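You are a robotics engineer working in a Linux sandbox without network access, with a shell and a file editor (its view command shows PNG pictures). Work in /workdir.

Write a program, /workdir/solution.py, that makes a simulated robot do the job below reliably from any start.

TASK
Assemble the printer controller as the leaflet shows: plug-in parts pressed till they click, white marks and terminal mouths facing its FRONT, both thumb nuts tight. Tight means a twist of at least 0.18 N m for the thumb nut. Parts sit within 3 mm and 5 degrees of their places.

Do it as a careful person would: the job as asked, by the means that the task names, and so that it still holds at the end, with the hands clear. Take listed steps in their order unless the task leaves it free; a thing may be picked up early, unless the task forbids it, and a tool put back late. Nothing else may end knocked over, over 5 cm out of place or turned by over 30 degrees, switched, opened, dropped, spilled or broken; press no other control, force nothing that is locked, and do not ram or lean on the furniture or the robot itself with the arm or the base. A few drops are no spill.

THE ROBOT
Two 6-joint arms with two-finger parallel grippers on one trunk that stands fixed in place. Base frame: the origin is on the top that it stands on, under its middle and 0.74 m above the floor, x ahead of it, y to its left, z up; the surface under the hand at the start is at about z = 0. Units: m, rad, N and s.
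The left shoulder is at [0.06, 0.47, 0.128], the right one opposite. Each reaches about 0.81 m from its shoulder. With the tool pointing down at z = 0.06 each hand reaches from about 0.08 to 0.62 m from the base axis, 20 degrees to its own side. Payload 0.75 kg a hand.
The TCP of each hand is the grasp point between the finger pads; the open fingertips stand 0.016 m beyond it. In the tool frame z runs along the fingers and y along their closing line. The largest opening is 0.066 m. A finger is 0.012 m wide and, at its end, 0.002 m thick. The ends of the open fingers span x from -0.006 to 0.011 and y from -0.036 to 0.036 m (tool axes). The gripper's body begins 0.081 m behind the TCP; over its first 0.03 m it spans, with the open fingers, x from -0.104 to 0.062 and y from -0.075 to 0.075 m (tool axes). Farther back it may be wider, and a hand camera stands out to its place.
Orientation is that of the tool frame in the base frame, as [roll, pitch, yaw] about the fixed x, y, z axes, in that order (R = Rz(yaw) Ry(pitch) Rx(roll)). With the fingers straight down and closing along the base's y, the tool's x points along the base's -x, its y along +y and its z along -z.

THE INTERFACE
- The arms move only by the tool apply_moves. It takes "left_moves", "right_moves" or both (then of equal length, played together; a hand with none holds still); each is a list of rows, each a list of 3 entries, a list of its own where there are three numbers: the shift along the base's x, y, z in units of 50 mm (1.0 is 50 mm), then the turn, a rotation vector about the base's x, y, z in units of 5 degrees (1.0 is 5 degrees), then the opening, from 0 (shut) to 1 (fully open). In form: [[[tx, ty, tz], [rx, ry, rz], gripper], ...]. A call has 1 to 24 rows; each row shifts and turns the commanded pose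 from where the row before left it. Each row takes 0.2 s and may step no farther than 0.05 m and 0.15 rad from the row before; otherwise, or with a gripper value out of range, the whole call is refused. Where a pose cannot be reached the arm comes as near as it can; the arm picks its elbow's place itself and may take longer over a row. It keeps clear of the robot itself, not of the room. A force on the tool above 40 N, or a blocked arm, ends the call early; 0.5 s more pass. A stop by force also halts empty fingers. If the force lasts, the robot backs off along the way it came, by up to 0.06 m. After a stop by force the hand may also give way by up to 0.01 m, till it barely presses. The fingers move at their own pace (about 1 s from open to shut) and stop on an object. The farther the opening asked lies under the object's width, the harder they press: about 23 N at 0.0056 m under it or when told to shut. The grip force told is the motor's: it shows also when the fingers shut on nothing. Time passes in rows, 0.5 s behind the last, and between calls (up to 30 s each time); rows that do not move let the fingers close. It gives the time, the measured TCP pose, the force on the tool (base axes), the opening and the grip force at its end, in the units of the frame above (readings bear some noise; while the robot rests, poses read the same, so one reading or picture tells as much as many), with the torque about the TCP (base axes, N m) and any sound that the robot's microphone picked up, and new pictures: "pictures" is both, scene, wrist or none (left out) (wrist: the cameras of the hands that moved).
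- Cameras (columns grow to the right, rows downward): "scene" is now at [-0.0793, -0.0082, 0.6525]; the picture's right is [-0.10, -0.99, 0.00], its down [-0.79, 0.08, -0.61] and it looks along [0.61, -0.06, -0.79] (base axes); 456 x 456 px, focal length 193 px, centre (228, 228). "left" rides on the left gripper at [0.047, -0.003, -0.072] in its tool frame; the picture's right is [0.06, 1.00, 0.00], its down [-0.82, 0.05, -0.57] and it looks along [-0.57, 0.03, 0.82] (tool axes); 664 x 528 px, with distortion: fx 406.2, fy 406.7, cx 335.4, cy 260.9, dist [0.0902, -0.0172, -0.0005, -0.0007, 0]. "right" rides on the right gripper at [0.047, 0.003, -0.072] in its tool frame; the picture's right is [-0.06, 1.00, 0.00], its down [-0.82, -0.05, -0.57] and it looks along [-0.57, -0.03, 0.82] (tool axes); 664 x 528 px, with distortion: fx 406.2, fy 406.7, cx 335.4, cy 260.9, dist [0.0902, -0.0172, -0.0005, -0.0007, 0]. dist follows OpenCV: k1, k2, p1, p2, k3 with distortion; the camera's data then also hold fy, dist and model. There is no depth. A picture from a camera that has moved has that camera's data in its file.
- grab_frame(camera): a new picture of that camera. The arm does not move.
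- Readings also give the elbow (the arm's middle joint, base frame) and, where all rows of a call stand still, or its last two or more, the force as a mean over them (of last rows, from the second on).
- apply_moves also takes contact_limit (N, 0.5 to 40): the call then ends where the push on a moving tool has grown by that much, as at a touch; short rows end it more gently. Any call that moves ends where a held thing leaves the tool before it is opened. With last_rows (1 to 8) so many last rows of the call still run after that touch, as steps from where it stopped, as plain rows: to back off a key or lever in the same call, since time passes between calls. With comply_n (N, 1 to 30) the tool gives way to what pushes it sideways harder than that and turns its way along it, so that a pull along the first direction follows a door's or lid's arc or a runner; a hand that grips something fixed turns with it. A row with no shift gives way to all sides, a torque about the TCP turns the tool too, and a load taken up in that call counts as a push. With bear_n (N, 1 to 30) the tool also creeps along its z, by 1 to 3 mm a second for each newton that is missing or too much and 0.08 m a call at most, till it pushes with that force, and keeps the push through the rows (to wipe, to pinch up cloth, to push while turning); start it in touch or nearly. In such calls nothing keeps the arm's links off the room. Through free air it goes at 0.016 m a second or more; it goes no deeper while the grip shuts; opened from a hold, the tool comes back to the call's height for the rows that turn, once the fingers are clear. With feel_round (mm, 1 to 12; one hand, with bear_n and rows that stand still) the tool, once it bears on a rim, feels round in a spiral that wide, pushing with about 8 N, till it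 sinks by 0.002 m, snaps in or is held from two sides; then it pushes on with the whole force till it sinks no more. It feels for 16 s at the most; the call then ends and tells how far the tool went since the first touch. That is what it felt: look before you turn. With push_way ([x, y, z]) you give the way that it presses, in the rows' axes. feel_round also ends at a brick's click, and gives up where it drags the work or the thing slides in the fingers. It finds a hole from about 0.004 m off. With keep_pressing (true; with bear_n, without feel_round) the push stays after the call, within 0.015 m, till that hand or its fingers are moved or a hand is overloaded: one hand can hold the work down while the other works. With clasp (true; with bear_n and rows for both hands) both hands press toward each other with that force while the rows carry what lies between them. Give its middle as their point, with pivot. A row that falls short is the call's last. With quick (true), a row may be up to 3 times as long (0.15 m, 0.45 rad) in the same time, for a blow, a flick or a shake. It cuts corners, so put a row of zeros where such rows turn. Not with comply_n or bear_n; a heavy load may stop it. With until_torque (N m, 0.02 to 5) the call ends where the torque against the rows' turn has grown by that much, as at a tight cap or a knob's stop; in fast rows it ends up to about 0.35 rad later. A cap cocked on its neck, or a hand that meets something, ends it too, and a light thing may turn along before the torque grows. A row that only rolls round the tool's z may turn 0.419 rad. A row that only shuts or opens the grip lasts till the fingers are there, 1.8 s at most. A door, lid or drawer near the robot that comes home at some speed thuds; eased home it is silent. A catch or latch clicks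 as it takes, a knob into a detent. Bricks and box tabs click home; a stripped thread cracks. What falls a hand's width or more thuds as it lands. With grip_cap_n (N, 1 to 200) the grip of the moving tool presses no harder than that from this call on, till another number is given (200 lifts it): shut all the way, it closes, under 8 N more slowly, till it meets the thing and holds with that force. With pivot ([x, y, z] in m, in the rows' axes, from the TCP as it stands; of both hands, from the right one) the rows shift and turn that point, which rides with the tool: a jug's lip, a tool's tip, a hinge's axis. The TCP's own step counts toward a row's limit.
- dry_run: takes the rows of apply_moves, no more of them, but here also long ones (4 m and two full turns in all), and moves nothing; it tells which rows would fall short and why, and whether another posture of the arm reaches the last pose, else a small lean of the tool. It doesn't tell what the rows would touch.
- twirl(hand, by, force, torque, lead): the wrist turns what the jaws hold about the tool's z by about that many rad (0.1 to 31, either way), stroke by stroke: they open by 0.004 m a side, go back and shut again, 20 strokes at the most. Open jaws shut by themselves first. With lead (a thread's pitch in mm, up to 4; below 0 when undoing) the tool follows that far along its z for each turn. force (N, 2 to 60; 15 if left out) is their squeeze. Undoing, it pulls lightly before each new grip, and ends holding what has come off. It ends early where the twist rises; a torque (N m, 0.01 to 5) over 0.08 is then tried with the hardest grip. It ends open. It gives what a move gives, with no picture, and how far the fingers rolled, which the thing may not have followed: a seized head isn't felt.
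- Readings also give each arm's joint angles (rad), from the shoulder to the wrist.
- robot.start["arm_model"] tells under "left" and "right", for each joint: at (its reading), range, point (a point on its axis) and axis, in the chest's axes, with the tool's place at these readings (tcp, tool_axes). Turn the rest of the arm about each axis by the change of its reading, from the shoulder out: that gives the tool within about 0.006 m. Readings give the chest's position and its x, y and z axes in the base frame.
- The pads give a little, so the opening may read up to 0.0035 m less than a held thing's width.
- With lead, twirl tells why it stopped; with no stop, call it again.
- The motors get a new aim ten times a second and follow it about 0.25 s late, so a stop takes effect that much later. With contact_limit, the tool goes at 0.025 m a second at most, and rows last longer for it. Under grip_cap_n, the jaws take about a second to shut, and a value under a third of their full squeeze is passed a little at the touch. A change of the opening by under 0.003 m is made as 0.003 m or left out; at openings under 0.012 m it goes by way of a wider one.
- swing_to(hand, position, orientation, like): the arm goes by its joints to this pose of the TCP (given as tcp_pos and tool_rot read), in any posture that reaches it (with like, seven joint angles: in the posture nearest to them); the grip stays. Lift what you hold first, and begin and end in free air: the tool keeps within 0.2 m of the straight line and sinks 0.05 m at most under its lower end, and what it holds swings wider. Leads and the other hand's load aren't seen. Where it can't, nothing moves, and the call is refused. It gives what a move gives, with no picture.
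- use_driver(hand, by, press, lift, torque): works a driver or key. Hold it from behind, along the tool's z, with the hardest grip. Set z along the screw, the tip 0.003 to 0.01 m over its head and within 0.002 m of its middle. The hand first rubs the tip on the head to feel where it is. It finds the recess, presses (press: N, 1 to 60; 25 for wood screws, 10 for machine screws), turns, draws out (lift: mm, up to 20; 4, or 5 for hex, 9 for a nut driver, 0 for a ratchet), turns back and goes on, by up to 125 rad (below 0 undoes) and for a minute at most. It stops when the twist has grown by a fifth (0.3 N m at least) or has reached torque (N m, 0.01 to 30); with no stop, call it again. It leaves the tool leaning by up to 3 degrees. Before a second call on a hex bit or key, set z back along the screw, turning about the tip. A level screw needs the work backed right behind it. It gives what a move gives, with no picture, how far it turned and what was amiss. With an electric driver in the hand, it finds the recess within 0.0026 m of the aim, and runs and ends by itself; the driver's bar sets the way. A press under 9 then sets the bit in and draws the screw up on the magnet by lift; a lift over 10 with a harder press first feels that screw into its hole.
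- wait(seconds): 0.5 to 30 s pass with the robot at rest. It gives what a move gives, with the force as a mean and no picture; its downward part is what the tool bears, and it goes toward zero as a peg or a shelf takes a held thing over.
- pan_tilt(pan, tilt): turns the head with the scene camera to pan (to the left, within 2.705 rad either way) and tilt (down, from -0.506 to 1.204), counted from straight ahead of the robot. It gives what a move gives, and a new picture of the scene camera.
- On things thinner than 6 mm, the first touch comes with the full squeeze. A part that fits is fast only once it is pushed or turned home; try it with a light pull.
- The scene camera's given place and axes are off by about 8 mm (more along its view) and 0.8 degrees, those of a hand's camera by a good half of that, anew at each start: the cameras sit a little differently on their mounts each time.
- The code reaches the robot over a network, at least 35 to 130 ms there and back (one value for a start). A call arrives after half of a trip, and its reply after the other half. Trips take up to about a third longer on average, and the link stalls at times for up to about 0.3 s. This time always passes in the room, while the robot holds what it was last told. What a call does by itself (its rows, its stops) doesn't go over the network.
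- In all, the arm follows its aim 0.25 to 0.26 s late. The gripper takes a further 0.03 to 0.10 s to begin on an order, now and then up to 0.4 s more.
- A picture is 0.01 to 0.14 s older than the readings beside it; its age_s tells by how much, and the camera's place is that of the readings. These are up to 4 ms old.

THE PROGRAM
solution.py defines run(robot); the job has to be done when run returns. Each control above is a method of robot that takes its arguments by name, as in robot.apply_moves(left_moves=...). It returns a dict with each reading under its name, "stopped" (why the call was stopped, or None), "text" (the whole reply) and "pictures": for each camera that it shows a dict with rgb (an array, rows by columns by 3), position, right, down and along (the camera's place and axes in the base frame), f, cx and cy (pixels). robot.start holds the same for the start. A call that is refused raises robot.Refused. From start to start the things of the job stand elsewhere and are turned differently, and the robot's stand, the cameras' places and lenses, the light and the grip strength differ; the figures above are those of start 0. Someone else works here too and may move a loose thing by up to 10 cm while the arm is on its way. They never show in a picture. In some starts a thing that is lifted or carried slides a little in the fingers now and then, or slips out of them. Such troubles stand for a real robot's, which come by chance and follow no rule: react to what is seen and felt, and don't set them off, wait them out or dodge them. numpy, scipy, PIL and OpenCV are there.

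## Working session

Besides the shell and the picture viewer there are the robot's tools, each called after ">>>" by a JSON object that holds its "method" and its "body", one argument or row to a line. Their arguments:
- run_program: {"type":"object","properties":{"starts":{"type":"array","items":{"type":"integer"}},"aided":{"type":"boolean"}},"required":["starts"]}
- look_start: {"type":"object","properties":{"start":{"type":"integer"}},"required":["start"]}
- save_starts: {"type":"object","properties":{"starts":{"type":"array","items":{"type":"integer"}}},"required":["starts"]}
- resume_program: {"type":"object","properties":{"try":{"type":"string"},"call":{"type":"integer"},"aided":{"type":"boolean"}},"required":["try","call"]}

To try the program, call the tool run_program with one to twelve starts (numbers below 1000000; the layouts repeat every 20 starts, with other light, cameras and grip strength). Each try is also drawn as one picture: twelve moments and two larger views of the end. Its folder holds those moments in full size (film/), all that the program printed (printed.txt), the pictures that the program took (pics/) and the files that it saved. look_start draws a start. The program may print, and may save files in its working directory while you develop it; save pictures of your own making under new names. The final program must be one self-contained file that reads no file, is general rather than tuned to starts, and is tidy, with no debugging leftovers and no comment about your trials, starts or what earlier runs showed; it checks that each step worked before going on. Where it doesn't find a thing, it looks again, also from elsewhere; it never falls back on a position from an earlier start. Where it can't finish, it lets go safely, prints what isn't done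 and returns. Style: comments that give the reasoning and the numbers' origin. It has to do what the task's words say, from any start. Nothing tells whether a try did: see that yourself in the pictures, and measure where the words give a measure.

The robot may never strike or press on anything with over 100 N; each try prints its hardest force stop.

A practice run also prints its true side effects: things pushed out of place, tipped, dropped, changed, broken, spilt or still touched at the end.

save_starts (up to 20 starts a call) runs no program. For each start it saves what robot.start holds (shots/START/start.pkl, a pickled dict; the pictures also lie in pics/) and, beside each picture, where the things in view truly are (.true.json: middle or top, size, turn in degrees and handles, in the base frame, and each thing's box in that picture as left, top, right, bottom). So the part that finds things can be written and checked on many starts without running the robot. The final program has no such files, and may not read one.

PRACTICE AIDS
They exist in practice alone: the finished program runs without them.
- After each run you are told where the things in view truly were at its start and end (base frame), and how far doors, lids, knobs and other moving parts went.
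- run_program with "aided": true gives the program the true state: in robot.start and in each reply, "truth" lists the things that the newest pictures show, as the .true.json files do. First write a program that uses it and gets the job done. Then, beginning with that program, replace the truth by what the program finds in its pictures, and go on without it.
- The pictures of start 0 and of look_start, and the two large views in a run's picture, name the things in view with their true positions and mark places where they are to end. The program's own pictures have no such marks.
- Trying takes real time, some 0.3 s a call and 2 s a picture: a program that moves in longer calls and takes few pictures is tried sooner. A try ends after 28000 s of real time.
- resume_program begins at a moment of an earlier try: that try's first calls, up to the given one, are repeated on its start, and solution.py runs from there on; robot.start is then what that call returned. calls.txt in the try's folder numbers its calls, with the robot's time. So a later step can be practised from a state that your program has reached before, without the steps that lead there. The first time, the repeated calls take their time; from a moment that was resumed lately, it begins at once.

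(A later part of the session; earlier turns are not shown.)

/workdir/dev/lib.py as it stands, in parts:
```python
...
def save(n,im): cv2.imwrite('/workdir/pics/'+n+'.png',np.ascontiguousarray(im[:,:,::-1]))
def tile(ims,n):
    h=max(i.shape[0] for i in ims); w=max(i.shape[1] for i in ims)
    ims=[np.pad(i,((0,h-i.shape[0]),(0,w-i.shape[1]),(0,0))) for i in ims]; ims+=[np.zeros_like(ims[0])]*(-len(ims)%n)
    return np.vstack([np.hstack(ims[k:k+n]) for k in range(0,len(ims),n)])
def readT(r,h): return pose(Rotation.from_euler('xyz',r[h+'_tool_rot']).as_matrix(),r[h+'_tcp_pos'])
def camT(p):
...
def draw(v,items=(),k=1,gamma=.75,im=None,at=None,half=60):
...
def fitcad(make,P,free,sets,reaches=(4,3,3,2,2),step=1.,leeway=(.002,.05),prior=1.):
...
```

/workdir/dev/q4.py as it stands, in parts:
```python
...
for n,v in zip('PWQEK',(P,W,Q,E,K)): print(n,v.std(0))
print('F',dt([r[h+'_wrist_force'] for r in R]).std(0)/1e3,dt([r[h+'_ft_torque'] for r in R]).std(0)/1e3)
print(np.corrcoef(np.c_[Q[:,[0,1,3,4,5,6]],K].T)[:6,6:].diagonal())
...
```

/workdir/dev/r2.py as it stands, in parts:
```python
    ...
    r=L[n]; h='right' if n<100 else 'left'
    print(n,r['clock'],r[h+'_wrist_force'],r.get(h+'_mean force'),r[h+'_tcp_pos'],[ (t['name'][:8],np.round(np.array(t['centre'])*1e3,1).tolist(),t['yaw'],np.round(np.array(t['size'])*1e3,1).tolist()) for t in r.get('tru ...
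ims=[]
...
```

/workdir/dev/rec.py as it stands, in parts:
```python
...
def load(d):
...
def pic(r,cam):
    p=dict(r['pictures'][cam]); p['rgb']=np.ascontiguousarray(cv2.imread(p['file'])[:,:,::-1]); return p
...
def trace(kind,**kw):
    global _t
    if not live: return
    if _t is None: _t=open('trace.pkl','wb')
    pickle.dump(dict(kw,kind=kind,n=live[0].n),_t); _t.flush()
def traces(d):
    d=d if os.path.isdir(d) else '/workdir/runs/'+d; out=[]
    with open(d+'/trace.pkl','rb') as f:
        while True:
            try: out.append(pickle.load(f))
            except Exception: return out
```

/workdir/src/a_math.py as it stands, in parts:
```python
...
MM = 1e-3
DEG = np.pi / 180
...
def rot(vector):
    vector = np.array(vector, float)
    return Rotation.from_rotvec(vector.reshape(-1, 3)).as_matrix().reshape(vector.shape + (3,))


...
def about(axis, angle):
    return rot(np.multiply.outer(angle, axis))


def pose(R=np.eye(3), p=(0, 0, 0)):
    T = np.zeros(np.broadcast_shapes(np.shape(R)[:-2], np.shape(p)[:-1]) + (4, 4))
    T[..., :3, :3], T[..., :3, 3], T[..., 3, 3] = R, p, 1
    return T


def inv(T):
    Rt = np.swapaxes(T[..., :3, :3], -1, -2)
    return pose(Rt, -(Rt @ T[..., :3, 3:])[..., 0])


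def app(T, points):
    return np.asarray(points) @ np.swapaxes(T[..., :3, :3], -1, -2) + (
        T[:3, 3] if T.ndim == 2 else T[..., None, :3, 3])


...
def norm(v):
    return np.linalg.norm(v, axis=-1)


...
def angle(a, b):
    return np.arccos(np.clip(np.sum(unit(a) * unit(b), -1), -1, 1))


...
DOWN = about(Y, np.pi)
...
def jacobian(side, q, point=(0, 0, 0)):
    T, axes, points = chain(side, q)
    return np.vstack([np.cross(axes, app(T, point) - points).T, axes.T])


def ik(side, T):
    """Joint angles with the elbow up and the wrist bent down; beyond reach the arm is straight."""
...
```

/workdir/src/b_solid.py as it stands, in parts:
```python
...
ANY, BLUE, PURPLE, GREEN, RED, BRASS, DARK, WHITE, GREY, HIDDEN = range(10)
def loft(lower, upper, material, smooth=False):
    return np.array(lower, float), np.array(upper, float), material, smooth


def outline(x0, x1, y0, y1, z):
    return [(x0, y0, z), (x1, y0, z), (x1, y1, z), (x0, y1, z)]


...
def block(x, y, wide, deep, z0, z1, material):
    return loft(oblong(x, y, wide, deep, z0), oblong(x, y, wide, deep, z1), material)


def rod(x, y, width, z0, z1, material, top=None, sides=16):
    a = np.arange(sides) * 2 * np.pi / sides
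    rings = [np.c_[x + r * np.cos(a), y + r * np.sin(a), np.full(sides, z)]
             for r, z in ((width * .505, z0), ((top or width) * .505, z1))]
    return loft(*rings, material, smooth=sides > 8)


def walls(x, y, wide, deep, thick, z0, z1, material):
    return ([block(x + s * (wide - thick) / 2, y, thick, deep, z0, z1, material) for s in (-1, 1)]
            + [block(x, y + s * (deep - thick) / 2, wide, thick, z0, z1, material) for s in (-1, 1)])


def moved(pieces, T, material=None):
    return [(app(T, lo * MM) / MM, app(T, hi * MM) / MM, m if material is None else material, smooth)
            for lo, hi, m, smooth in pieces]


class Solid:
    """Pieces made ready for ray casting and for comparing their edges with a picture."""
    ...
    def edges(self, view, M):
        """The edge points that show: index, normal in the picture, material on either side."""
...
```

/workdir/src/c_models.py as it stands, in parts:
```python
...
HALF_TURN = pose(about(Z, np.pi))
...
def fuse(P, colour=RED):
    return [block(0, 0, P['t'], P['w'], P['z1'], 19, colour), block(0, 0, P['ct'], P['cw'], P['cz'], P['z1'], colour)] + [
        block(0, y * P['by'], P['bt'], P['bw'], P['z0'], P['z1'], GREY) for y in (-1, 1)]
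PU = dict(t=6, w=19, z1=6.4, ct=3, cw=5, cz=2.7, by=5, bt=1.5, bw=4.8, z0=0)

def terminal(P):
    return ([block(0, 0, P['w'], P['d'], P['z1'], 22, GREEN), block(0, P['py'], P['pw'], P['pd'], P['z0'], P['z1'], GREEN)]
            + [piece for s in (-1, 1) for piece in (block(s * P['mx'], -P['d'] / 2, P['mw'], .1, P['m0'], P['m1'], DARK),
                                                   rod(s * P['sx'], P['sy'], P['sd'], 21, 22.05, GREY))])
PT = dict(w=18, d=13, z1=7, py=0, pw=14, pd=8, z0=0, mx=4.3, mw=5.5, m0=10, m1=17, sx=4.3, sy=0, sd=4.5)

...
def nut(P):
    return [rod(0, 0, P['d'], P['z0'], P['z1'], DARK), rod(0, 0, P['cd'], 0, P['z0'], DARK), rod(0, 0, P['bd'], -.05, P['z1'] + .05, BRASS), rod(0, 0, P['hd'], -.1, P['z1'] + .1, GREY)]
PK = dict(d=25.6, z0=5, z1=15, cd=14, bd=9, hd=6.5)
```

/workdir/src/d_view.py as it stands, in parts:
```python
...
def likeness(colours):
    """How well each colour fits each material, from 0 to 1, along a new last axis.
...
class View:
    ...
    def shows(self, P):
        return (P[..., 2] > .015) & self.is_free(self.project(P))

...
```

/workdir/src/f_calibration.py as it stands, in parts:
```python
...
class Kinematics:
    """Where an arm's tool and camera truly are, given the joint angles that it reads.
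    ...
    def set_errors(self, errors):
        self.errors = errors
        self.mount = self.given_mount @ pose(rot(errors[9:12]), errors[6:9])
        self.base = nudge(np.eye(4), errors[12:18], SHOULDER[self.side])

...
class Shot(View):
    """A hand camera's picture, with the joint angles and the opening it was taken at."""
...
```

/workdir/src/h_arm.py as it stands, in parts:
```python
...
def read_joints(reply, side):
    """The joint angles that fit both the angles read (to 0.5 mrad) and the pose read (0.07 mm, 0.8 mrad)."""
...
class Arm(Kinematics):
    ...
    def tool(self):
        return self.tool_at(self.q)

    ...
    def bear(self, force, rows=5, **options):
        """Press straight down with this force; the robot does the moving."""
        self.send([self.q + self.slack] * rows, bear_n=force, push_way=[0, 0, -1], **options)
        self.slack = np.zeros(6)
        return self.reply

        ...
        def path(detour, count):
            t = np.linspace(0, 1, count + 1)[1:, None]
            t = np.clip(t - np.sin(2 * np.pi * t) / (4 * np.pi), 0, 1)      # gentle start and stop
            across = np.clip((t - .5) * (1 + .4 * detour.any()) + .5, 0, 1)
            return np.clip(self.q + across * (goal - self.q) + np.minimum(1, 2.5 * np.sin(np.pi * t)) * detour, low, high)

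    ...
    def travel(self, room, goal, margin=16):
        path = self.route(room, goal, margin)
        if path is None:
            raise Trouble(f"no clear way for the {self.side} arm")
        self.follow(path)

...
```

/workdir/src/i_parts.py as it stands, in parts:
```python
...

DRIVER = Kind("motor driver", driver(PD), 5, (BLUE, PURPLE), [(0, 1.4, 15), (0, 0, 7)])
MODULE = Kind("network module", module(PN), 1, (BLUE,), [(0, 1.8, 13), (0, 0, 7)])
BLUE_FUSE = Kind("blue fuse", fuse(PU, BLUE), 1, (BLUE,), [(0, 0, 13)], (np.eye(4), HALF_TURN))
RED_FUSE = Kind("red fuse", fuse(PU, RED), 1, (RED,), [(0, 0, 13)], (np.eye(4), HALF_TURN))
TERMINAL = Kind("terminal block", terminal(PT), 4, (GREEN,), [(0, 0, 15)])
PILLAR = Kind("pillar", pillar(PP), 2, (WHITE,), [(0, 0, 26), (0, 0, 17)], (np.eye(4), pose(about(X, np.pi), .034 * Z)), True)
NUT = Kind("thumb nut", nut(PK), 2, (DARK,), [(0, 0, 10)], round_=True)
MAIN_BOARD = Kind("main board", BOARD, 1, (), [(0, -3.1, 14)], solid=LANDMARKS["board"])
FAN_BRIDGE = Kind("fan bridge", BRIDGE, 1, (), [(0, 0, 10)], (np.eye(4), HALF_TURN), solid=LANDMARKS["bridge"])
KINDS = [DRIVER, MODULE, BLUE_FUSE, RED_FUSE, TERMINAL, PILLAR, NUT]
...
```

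```bash
cd /workdir/dev && cat > r3.py <<'E'
from lib import *
for run in ('019_start2','019_start6'):
  L=load(run)
  for h in('left','right'):
    C=pose(DOWN,np.array(L[0][h+'_tcp_pos'])+.005*Z); S=[];F=[];Q=[]
    for r in L[1:]:
        rows=r['kw'].get(h+'_moves')
        if not rows: continue
        for t,w,g in rows: C=pose(rot(np.array(w)*5*DEG)@C[:3,:3],C[:3,3]+np.array(t)*.05)
        if not r.get(h+'_mean force'): continue
        q=read_joints(r,h); S.append(C); F.append(np.r_[r[h+'_mean force'],r[h+'_ft_torque']]); Q.append(q)
    S,F,Q=map(np.array,(S,F,Q)); D=ik(h,S)-Q; J=np.array([jacobian(h,q) for q in Q])
    print(run,h,len(Q),'dq mean',D.mean(0)*1e3,'sd',D.std(0)*1e3,'F sd',F.std(0))
    for name,P in (('pinv v',np.linalg.pinv(np.swapaxes(J[:,:3],1,2))),('full',np.linalg.inv(np.swapaxes(J,1,2))[:,:3])):
        A=np.concatenate([-P*D[:,None],-P],2).reshape(-1,12); x=np.linalg.lstsq(A,F[:,:3].ravel(),rcond=None)[0]
        print('  ',name,x[:6],x[6:],'rms',(A@x-F[:,:3].ravel()).reshape(-1,3).std(0))
    P=np.linalg.inv(np.swapaxes(J,1,2))[:,3:]; A=np.concatenate([-P*D[:,None],-P],2).reshape(-1,12); x=np.linalg.lstsq(A,F[:,3:].ravel(),rcond=None)[0]
    print('   torque',x[:6],x[6:],'rms',(A@x-F[:,3:].ravel()).reshape(-1,3).std(0))
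E
python r3.py
```

```text
019_start2 left 12 dq mean [-0.67 -4.59 -3.26 -0.09 -7.93 -7.25] sd [2.88 8.58 7.56 7.49 5.39 5.15] F sd [5.48 6.06 3.01 0.15 0.13 0.07]
   pinv v [118.3  131.94 253.96 215.67 188.59  -0.  ] [ 2.98 -3.76  6.02 -4.68 -5.69  0.  ] rms [2.84 2.66 2.61]
   full [-79.14 137.47 110.48   5.25 -95.56  20.66] [-0.18 -0.66 -1.03  1.31 -1.84  0.37] rms [3.37 2.82 2.15]
   torque [17.66 -6.93 13.89 -6.7  -4.17 -1.36] [ 0.27  1.03  0.52  0.09 -0.37 -0.  ] rms [0.13 0.11 0.07]
019_start2 right 32 dq mean [  0.13 -10.21  -7.43   0.4   -1.79   1.37] sd [ 3.39 13.   10.75  7.22  6.69  5.7 ] F sd [6.72 8.62 2.49 0.13 0.12 0.08]
   pinv v [ 13.98 110.98 421.71  24.13 169.73   0.  ] [ 0.    1.48  1.76 -0.01  1.85 -0.  ] rms [3.09 4.44 2.48]
   full [ 39.06  97.86  63.67 299.   -99.26 -70.86] [-0.48  1.05  0.79  0.22  0.46  0.59] rms [2.92 3.61 1.97]
   torque [-4.7  -1.9  -2.99  9.11 11.24 -2.3 ] [ 0.02  0.17 -0.05 -0.   -0.1   0.01] rms [0.11 0.09 0.06]
019_start6 left 12 dq mean [ -2.64  -1.2    0.1    1.35 -13.43  -7.66] sd [ 3.18 12.33 12.6   4.58  8.1   5.3 ] F sd [5.66 9.08 4.33 0.26 0.18 0.06]
   pinv v [ 57.22  83.43 313.43  17.33  81.52  -0.  ] [-1.96 -3.78  3.2   3.44 -4.07 -0.  ] rms [2.97 4.03 3.54]
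   full [-107.     44.58   86.02   -5.61  -63.17   79.81] [-2.74 -2.15 -2.    0.57 -2.95  2.93] rms [2.02 3.6  3.33]
   torque [ 21.92 -22.14   0.57  20.66  12.24   1.6 ] [ 0.21  0.65  0.02  0.05 -0.31  0.02] rms [0.18 0.1  0.04]
019_start6 right 34 dq mean [  1.39 -13.97  -8.09  -0.97   2.33   5.42] sd [ 3.28 13.25  8.8   4.84  6.59  5.1 ] F sd [5.15 7.29 2.2  0.14 0.14 0.06]
   pinv v [ 16.49 113.93 443.69  43.58 237.68   0.  ] [ 0.59  0.61  4.32 -0.81 -1.89 -0.  ] rms [3.11 3.55 2.14]
   full [  9.03  90.76  16.21  99.74 -41.41 -11.12] [ 0.88  0.86 -0.31  0.07 -0.11 -0.8 ] rms [3.76 4.08 2.57]
   torque [-1.77 -7.73  1.49  8.65  6.95 -0.58] [-0.02  0.34  0.06 -0.   -0.25  0.  ] rms [0.1  0.1  0.05]
```

```bash
cd /workdir/dev
cat > r4.py <<'E'
from lib import *
import glob
for d in sorted(glob.glob('/workdir/runs/0*')):
    if not os.path.exists(d+'/rec.pkl'): continue
    L=load(d); last={}
    for r in L:
        for t in r.get('truth',[]):
            if t['name'] in('controller chassis','main board','fan bridge','network module'):
                c=np.r_[t['centre'][:2],t['yaw']/500]
                if t['name'] in last and norm(c-last[t['name']][0])>.008 and t['centre'][2]<.045 and d[-10:]!='020_start2':
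                    o=last[t['name']]; print(d[-11:],t['name'],'call',o[1],'->',r['n'],'t',o[2],r['clock'],o[0]*[1e3,1e3,500],c*[1e3,1e3,500],[ (np.round(x['left_tcp_pos'],2).tolist(),np.round(x['right_tcp_pos'],2).tolist()) for x in L[o[1]:r['n']+1] if 'left_tcp_pos' in x][-3:])
                last[t['name']]=c,r['n'],r.get('clock')
E
python r4.py
```

```text
009_start18 controller chassis call 69 -> 70 t 120.5 122.5 [345.   0. -90.] [344. -18. -96.] [([0.3, 0.47, 0.26], [0.46, 0.02, 0.09]), ([0.3, 0.47, 0.26], [0.35, -0.2, 0.09])]
```

```bash
cd /workdir/dev && cat >> lib.py <<'E'
class Run:
    "a run with its calibration; R.shot(n) is the picture of call n"
    def __init__(s,run):
        s.L,s.tr=load(run),traces(run); c=[t for t in s.tr if t['kind'] in('ckpt','calibrated')][0]; s.places,s.leaflet=c['places'],c['leaflet']; s.arms={}
        for h,v in c['arms'].items(): a=s.arms[h]=Kinematics(h,v[0]); a.set_errors(v[1]); a.white=v[2]
        s.pics=[r['n'] for r in s.L if r['n'] and any(h in r['pictures'] for h in s.arms)]
    def shot(s,n):
        r=s.L[n]; h=[h for h in s.arms if h in r['pictures']][0]; return Shot(s.arms[h],pic(r,h),read_joints(r,h),r[h+'_grip_width'])
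    def last(s,n,k=1): return [s.shot(m) for m in [m for m in s.pics if m<=n][-k:]]
    def of(s,kind): return [t for t in s.tr if t['kind']==kind]
KIND={k.name:k for k in KINDS+[MAIN_BOARD,FAN_BRIDGE]}
E
cat > r5.py <<'E'
from lib import *
R=Run('020_start2'); ims=[]
for t in R.of('stock')[1:5]:
    k,T=KIND[t['parts'][0][0]],t['parts'][0][1]
    for s in R.last(t['n'],3): ims.append(draw(s,[(k.solid,T)],3,at=app(T,k.middle),half=48))
for n,k in((103,RED_FUSE),(129,RED_FUSE),(173,TERMINAL),(208,TERMINAL)):
    t=[t for t in R.of('held') if t['n']==n][0]; s=R.shot(n); s.T=s.arm.mount; ims.append(draw(s,[(k.solid,t['T'])],2,at=app(t['T'],k.middle),half=72))
save('a',tile(ims,4))
E
python r5.py
```

```text
(no output)
```

View /workdir/pics/a.png

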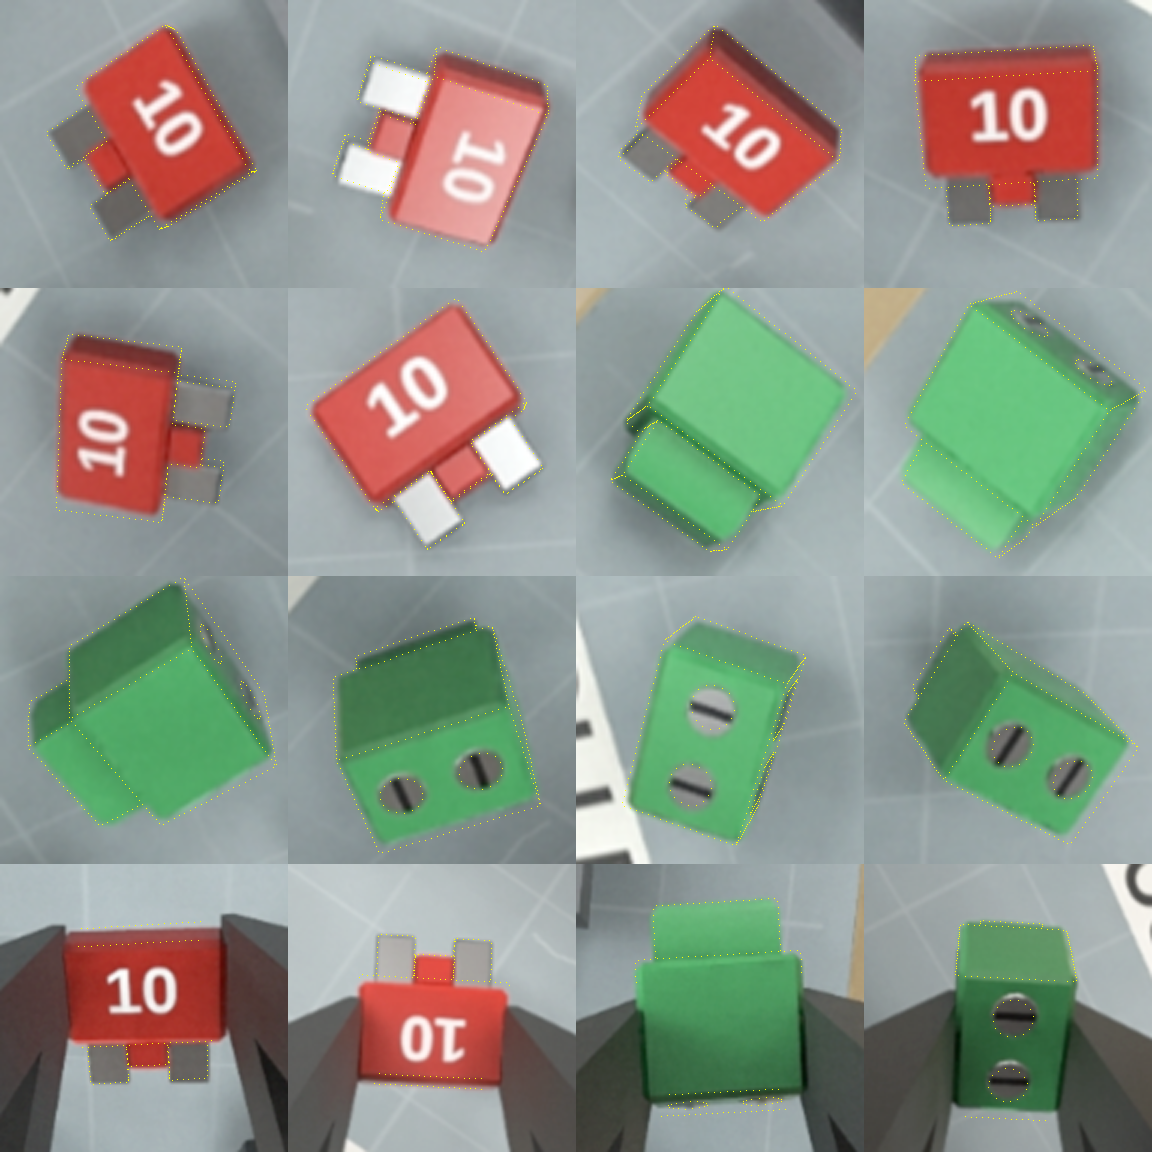

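```bash
cd /workdir && python - <<'E'
s=open('src/c_models.py').read()
s=s.replace("block(0, 0, P['w'], P['d'], P['z1'], 22, GREEN)","block(0, 0, P['w'], P['d'], P['z1'], P['z2'], GREEN)").replace("P['sd'], 21, 22.05, GREY)","P['sd'], P['z2'] - 1, P['z3'], GREY)").replace("PT = dict(w=18,","PT = dict(z2=21, z3=21.6, w=18,")
s=s.replace("P['z1'], 19, colour)","P['z1'], P['z2'], colour)").replace("PU = dict(t=6,","PU = dict(z2=19, t=6,")
open('src/c_models.py','w').write(s)
E
cd dev; cat > r6.py <<'E'
from lib import *
R=Run('020_start2'); st=R.of('stock')
def sets(idx,held,extra=()):
    out=[[R.last(st[i]['n'],3),st[i]['parts'][0][1],None,(.002,.1)] for i in idx]
    for n in held:
        t=[t for t in R.of('held') if t['n']==n][0]; s=R.shot(n); s.T=s.arm.mount; out.append([[s],t['T'],None,(.001,.0005,.001,.02,.05,.02)])
    return out
def more(name):
    out=[]
    for run in('019_start4','019_start6','019_start2'):
        Q=Run(run); t=Q.of('stock')[0]; shots=[Q.shot(n) for n in Q.pics if 40<n<=t['n']]
        for p in t['parts']:
            if p[0]==name and p[3]>.66:
                m=app(p[1],KIND[name].middle); v=sorted([s for s in shots if s.shows(app(inv(s.T),m+.012*np.array([X,-X,Y,-Y]))).all()],key=lambda s:norm(s.T[:3,3]-m))[:3]
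                out.append([v,p[1],None,(.002,.1)])
    return out
F=sets((1,2),(103,105,129,132))+more('red fuse')
P=fitcad(fuse,PU,['z2','t','w','z1','ct','cw','cz','by','bt','bw'],F,(4,3,3,2,2,2,2),.5)
Tm=sets((3,4),(173,176,208,211))+more('terminal block')
P2=fitcad(terminal,PT,['z2','z3','w','d','z1','py','pw','pd','sx','sy','sd','mx','mw','m0','m1'],Tm,(5,4,3,3,2,2,2,2),.5)
ims=[]
for S,sets_ in((Solid(fuse(P),.7),F[:2]),(Solid(terminal(P2),.7),Tm[:2]+Tm[6:])):
    for vs,T,*_ in sets_: 
        print(angle(T[:3,2],Z)/DEG,app(T,S.corners)[:,2].min()/MM)
        for v in vs[:2]: ims.append(draw(v,[(S,T)],3,at=app(T,S.middle),half=32 if len(ims)>7 else 44)[:192*2,:192*2])
save('a',tile([cv2.resize(i,(192,192),interpolation=cv2.INTER_AREA) for i in ims[:30]],6))
E
python r6.py
```

```text
z2=18.53(0.08), t=5.34(0.16), w=18.54(0.08), z1=6.35(0.08), ct=2.32(0.33), cw=5.27(0.12), cz=2.34(0.09), by=5.02(0.04), bt=0.98(0.28), bw=4.83(0.09)
agreed [0.74 0.72 0.92 0.72 0.71 0.76 0.64 0.8  0.85]
z2=21.22(0.05), z3=21.77(0.07), w=17.54(0.05), d=12.67(0.06), z1=6.74(0.05), py=-0.03(0.08), pw=13.75(0.08), pd=7.58(0.13), sx=4.21(0.06), sy=0.03(0.08), sd=5.05(0.08), mx=4.88(0.35), mw=7.10(0.60), m0=7.50(0.32), m1=17.06(0.78)
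agreed [0.73 0.73 0.58 0.59 0.71 0.73 0.75 0.74 0.74 0.69 0.81 0.91 0.84 0.84 0.77 0.75]
87.51519881239881 9.288643724825612
87.33176318961932 9.004675021211202
86.943541268151 8.439335824244816
1.353134220964213 9.103315653148117
90.38004988235991 0.7722562496546336
90.38316420361163 -0.8729354812159161
89.3452153246868 0.6038045202177841
178.52002577976458 -0.25387118925525654
89.75116220583985 0.2702914229619404
88.43178439890934 0.6087444081188673
89.19588909798964 9.373375833280729
92.18448428812907 0.2539983304340283
89.6414162132646 8.564794587925974
89.79055112345097 0.4304159915460648
```

View /workdir/pics/a.png

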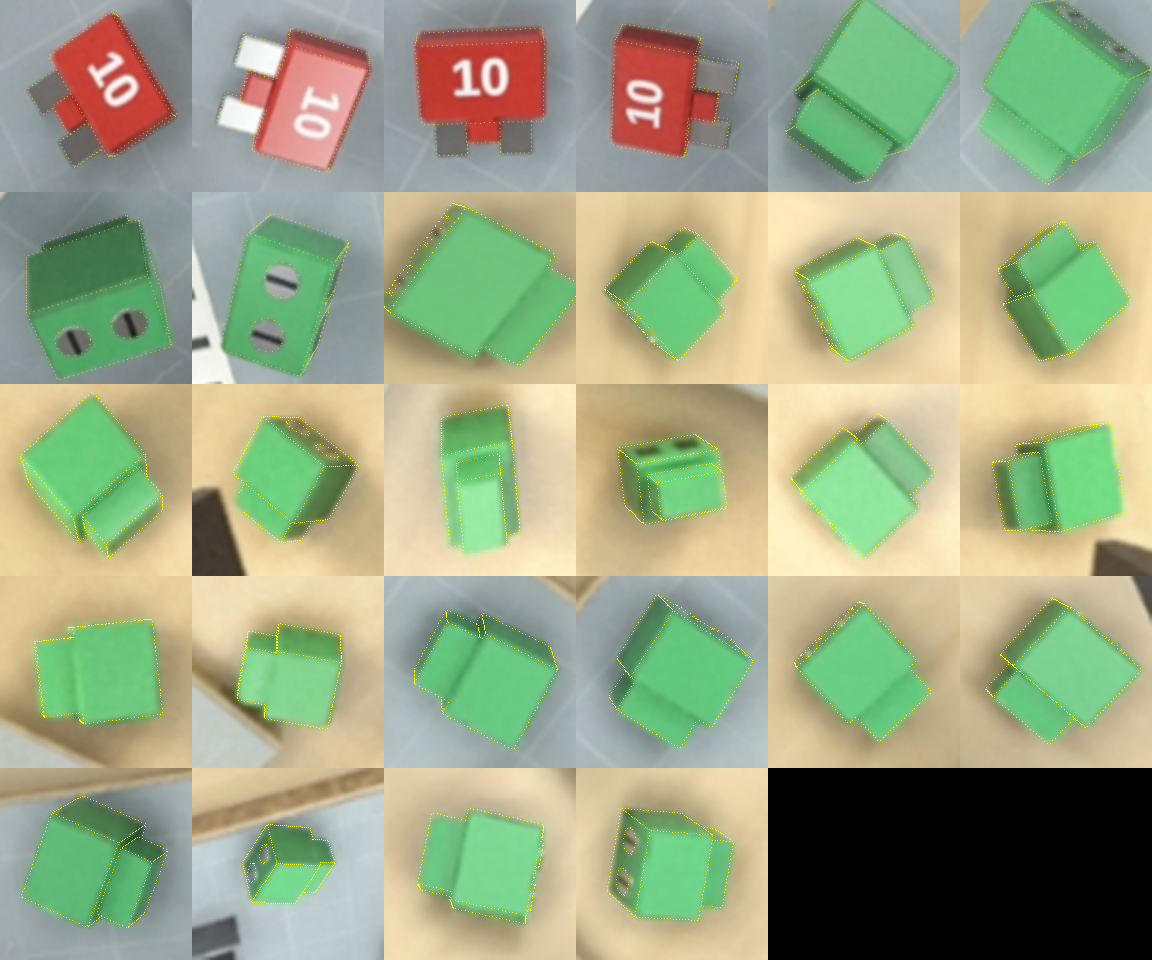

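```bash
cd /workdir/dev; cat > r7.py <<'E'
from lib import *
PT.update(z2=21.2,z3=21.75,w=17.55,d=12.7,z1=6.75,pw=13.75,pd=7.6,sx=4.2,sd=5.05,mx=4.2,mw=5.5,m0=9,m1=15)
def more(name,runs=('019_start4','019_start6','019_start2'),ok=lambda p:p[3]>.66,k=3):
    out=[]
    for run in runs:
        Q=Run(run); t=Q.of('stock')[0]; shots=[Q.shot(n) for n in Q.pics if 30<n<=t['n']]
        for p in t['parts']:
            if p[0]==name and ok(p):
                m=app(p[1],KIND[name].middle); v=sorted([s for s in shots if s.shows(app(inv(s.T),m+.012*np.array([X,-X,Y,-Y]))).all()],key=lambda s:norm(s.T[:3,3]-m))[:k]
                out.append([v,p[1],None,(.002,.1)])
    return out
T=more('terminal block',['019_start6'],lambda p:p[1][2,2]<-.9,8); T[0][1]=T[0][1]@HALF_TURN
P=fitcad(terminal,PT,['mx','mw','m0','m1'],T,(5,4,3,3,2,2),.5,prior=3)
ims=[draw(v,[(Solid(terminal(P),.7),T[0][1])],4,at=app(T[0][1],TERMINAL.middle),half=26) for v in T[0][0][:6]]
N=more('thumb nut'); P=fitcad(nut,PK,['d','z0','z1','bd','hd'],N,(4,3,3,2,2),.7)
for vs,T,*_ in N:
    print(angle(T[:3,2],Z)/DEG,T[2,3]/MM)
    for v in vs[:2]: ims.append(draw(v,[(Solid(nut(P),1),T)],3,.45,at=app(T,NUT.middle),half=35))
save('a',tile(ims[:18],6))
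E
python r7.py
```

```text
mx=4.16(0.19), mw=4.97(0.37), m0=10.78(0.32), m1=16.43(0.47)
agreed [0.75]
d=25.34(0.07), z0=4.88(0.43), z1=14.64(0.42), bd=9.17(0.10), hd=6.07(0.26)
agreed [0.72 0.66 0.76 0.74 0.8  0.76]
2.0748248315106763 10.18538068493782
1.4807739151265853 8.920843911631295
1.3003637631306058 9.349492066034726
1.4255159675328473 9.891473175130049
2.4654948725294137 10.368832243439067
1.3302203009279205 8.489030238705283
```

View /workdir/pics/a.png

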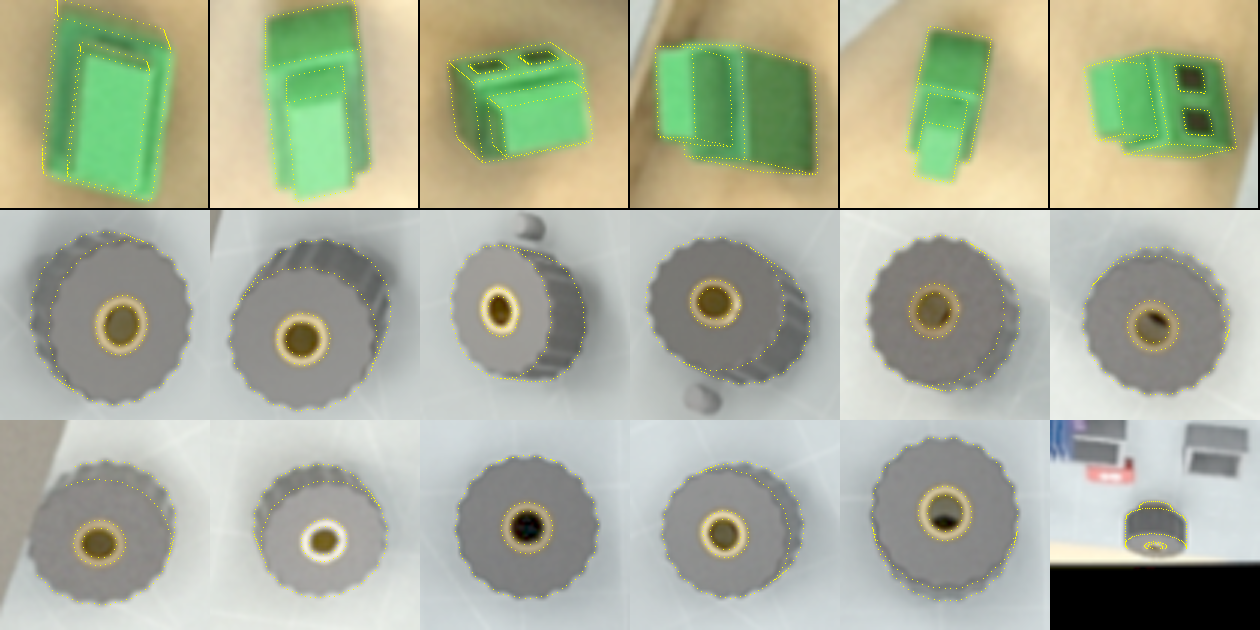

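```bash
cd /workdir && cp src/c_models.py dev/old_models.py && cat > src/c_models.py <<'E'


# ----------------------------------------------------------------- models
# The sizes (mm) are those of the parts' outlines as the cameras see them; rounded
# edges make some up to 0.5 mm smaller than the parts. Frames: x to the right and
# y to the back as seen from the FRONT, z up.
HALF_TURN = pose(about(Z, np.pi))
KIT_TOP = 9 * MM
POCKETS = ([(155 + 46 * k, 30, 23, 25) for k in range(5)] + [(175, -35, 22, 28)]
           + [(x, -35, 9, 21) for x in (250, 305)] + [(165 + 50 * k, -100, 20, 14) for k in range(4)])
KIT = ([block(0, 0, 740, 300, -9, 0, GREY), block(-5, -137.5, 110, 15, 0, .05, WHITE)]
       + [wall for x, y, wide, deep in POCKETS for wall in walls(x, y, wide + .3, deep + .3, 2.3, 0, 9, DARK)]
       + [rod(x, 100, 5, 0, 9, HIDDEN, sides=6) for x in (160, 210, 265, 325)])
LEAFLET = moved([block(0, 0, 426, 2, 0, 305, WHITE)], pose(about(X, -29 * DEG)))

STUDS = [(-84, 40), (84, 40)]
DRIVER_SOCKETS = [(x, 42) for x in (-54, -27, 0, 27, 54)]
TERMINAL_SOCKETS = [(x, -44) for x in (-54, -18, 18, 54)]
MODULE_SOCKET, RED_SOCKET, BLUE_SOCKET = (-66, -2), (46, -2), (74, -2)

CHASSIS = ([block(0, 0, 216, 148, 0, 6, DARK)] + walls(0, 0, 200, 132.3, 3.3, 6, 16.5, DARK)
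           + [block(0, y, 186, 7.2, 6, 13, DARK) for y in (-54.6, 0, 54.6)]
           + [rod(*stud, 13.1, 6, 13, BRASS, sides=6) for stud in STUDS]
           + [rod(*stud, 5.6, 13, 65, GREY) for stud in STUDS])


def mark(x, y, wide, deep, z):
    return block(x, y, wide, deep, z, z + .05, WHITE)


def fins(y, count, pitch, thick, deep, z0, z1, z2, material):
    """A heat sink: its base reaches from z0 to z1, its fins up to z2."""
    return [block(0, y, (count - 1) * pitch + thick, deep, z0, z1, material)] + [
        block((k - (count - 1) / 2) * pitch, y, thick, deep, z1, z2, material) for k in range(count)]


# The main board's origin lies in its top face.
BOARD = ([block(0, 0, 192, 124, -2, 0, GREEN), block(-35, -3, 14.4, 14.4, 0, .6, DARK)]
         + [wall for socket in DRIVER_SOCKETS for wall in walls(*socket, 22, 23.8, 2, 0, 7, DARK)]
         + [mark(x, 28.3, 14.4, 3.6, 0) for x, _ in DRIVER_SOCKETS]
         + walls(*MODULE_SOCKET, 20.8, 26.8, 2, 0, 7, DARK) + [mark(-66, -17, 14.4, 3.6, 0)]
         + walls(*RED_SOCKET, 8.2, 20, 1.8, 0, 7.5, RED) + walls(*BLUE_SOCKET, 8.2, 20, 1.8, 0, 7.5, BLUE)
         + [wall for socket in TERMINAL_SOCKETS for wall in walls(*socket, 19.2, 13.1, 1.8, 0, 7.5, GREEN)]
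         + [rod(*stud, 7.3, 0, .05, GREY) for stud in STUDS] + [rod(x, -44, 7, 0, 9, DARK) for x in (-84, 84)]
         + fins(-3.1, 9, 4.3, 1.8, 17.8, 0, 4.6, 22, GREY))
BRIDGE = ([block(0, 0, 192, 44, 0, 4, RED), block(0, 0, 40, 40, 4, 16, DARK), rod(0, 0, 13.5, 4, 16.05, GREY)]
          + [rod(x, 0, 7.5, 0, 4.05, GREY) for x, _ in STUDS])
LANDMARKS = {"kit": Solid(KIT, 2.5), "chassis": Solid(CHASSIS, 2.5), "board": Solid(BOARD, 2), "bridge": Solid(BRIDGE, 1.5)}

# The small parts have their origin in the middle of their lower end.
DRIVER_SHAPE = ([block(0, 0, 17, 19, 0, 6, DARK), block(0, 0, 21.1, 24.9, 6, 7.7, PURPLE), mark(0, -10.3, 14.3, 4, 7.7)]
                + fins(1.4, 5, 3.18, 1.45, 14.7, 7.7, 11, 20.3, BLUE))
MODULE_SHAPE = [block(0, 0, 16, 22, 0, 6, DARK), block(0, 0, 22, 28.9, 6, 7.7, BLUE), mark(0, -12.4, 14.2, 4, 7.7),
                block(0, 1.85, 17.5, 19.8, 7.7, 17.2, GREY)]
TERMINAL_SHAPE = ([block(0, 0, 17.55, 12.7, 6.75, 21.2, GREEN), block(0, 0, 13.75, 7.6, 0, 6.75, GREEN)]
                  + [block(x, -6.35, 5, .1, 10.8, 16.4, DARK) for x in (-4.2, 4.2)]
                  + [rod(x, 0, 5.05, 20, 21.75, GREY) for x in (-4.2, 4.2)])
PILLAR_SHAPE = [rod(0, 0, 14, 0, 34, WHITE), rod(0, 0, 6.6, -.05, 34.05, GREY)]
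NUT_SHAPE = [rod(0, 0, 25.4, 5, 15, DARK), rod(0, 0, 14, 0, 5, DARK), rod(0, 0, 9.1, -.05, 15.05, BRASS),
             rod(0, 0, 6.2, -.1, 15.1, GREY)]


def fuse_shape(colour):
    return [block(0, 0, 5.4, 18.55, 6.35, 18.55, colour), block(0, 0, 2.3, 5.2, 2.35, 6.35, colour)] + [
        block(0, y, 1, 4.85, 0, 6.35, GREY) for y in (-5, 5)]


def finger_section(z, width):
    """A finger's cross-section at the tool's z: it widens from its tip toward the slide."""
    back = 16 - z
    return outline(-1.6 - .366 * back, 8.5 + .172 * back,
                   width / 2 + .1 * back, width / 2 + 1.5 + .52 * back, z)


def fingers(width):
    """Both fingers in the tool frame at this opening (mm). Only their ends have clear edges."""
    a = np.arange(16) * np.pi / 8
    ring = np.c_[15.5 + 9.5 * np.cos(a), np.full(16, width / 2), -43 - 9.5 * np.sin(a)]
    one = [loft(finger_section(-24, width), finger_section(16, width), DARK),
           loft(finger_section(-62, width), finger_section(-24, width), HIDDEN),
           loft(ring + [0, 5, 0], ring + [0, 60, 0], HIDDEN, True),
           block(-2, width / 2 + 38, 50, 60, -64, -46, HIDDEN)]
    return one + [(lo[::-1] * [1, -1, 1], hi[::-1] * [1, -1, 1], m, s) for lo, hi, m, s in one]
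E
sed -i 's/driver(PD)/DRIVER_SHAPE/; s/module(PN)/MODULE_SHAPE/; s/fuse(PU, BLUE)/fuse_shape(BLUE)/; s/fuse(PU, RED)/fuse_shape(RED)/; s/terminal(PT)/TERMINAL_SHAPE/; s/pillar(PP)/PILLAR_SHAPE/; s/nut(PK)/NUT_SHAPE/' src/i_parts.py
cat dev/p5.py; cd dev; cat > r8.py <<'E'
from lib import *
ims=[]
for run,c in(('019_start2',(.312,-.161,.02)),('019_start6',(.481,-.096,.018))):
    Q=Run(run); t=Q.of('stock')[0]; shots=[Q.shot(n) for n in Q.pics if 30<n<=t['n']]; c=np.array(c)
    print([(r['point']*1e3,r['part']) for r in Q.of('rejected') if norm(r['point']-c)<.03], len(Q.of('rejected')))
    v=sorted([s for s in shots if s.shows(app(inv(s.T),c+.012*np.array([X,-X,Y,-Y]))).all()],key=lambda s:norm(s.T[:3,3]-c))[:3]
    for s in v:
        ims.append(draw(s,[],3,at=c,half=36)); s=copy.copy(s); s.rgb=np.uint8(255*likeness(s.rgb/s.white)[...,[WHITE,GREY,BLUE]]); ims.append(draw(s,[],3,at=c,half=36))
save('a',tile(ims,6))
E
python r8.py
```

```text
from lib import *
NAME={'motor driver':'motor driver','network module':'network module','red fuse':'flat fuse','blue fuse':'flat fuse','terminal block':'terminal block','pillar':'bridge pillar','thumb nut':'thumb nut'}
def report(found,tp):
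    out=[]; left=list(found)
    for t in tp:
        c=[p for p in left if NAME[p.kind.name]==t['name'] and norm(p.middle-t['c'])<.012]
        if not c: out.append('MISSED %s %s tilt %d'%(t['name'],t['c'].round(3),t['tilt'])); continue
        p=c[0]; left.remove(p); tl=t['tilt'] if p.kind is not PILLAR else min(t['tilt'],180-t['tilt']); dy=(yaw_of(p.T)-t['a'])/DEG; per=180 if 'fuse' in t['name'] else 360; dy=0 if p.kind.round else (dy+per/2)%per-per/2
        bad=abs(p.tilt/DEG-tl)>6 or (abs(dy)>8 and abs(p.T[2,0])<.9) or norm(p.middle-t['c'])>.0035
        out.append(('BAD ' if bad else '')+'%s w%.2f a%.2f l%.2f'%(p.kind.name[:3],p.worth,p.agreed,p.lead)+(' d%.1f tilt %d/%d dy%d'%(norm(p.middle-t['c'])/MM,p.tilt/DEG,tl,dy) if bad else ''))
    return out+['EXTRA %s %s w%.2f a%.2f'%(p.kind.name,p.middle.round(3),p.worth,p.agreed) for p in left]
if __name__=='__main__':
  for s in map(int,sys.argv[2:]):
    L,arms,places,mk=calibrated(s); shots=[mk(r,'right') for r in L if r['tag'] in sys.argv[1] and 'right' in r['pictures']]
    things=[(KIT[1:],places['kit']),(ROBOT,np.eye(4)),(LEAFLET,places['kit']@pose(p=[0,.187,-.009]))]+[(LANDMARKS[n].pieces,T) for n,T in places.items() if n!='kit']
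    t=time.time(); ev=[Evidence(v,things) for v in shots]; room=Room(things+[(KIT,places['kit'])])
    found=find_parts(ev,room,grid(np.arange(-.05,.6,.003),np.arange(-.48,.2,.003),[0]),KINDS)
    print(s,'%.0fs'%(time.time()-t),'; '.join(report(found,truth_parts(L,places))),flush=True); pickle.dump([(KINDS.index(p.kind),p.T,p.worth,p.agreed) for p in found],open(f'/tmp/parts{s}.pkl','wb'))
[(array([ 320.26, -167.8 ,   18.8 ]), None), (array([ 305.29, -169.05,   18.78]), ('blue fuse', np.float64(-0.052927267551423185), np.float64(0.31008902077151335))), (array([ 326.21, -153.76,   17.6 ]), ('network module', np.float64(-9.301081490516662), np.float64(0.4691056910569106))), (array([ 317.84, -178.95,   27.41]), None)] 14
[(array([ 474.46, -106.12,   18.36]), None), (array([473.25, -88.24,  17.5 ]), ('blue fuse', np.float64(-25.20357904434204), np.float64(0.31947483588621445))), (array([492.32, -90.52,   7.66]), None), (array([ 464.24, -105.55,   22.74]), None), (array([ 480.44, -107.5 ,   17.51]), None), (array([479.24, -97.23,  22.9 ]), ('pillar', np.float64(58.71127612718073), np.float64(0.26294820717131473)))] 14
```

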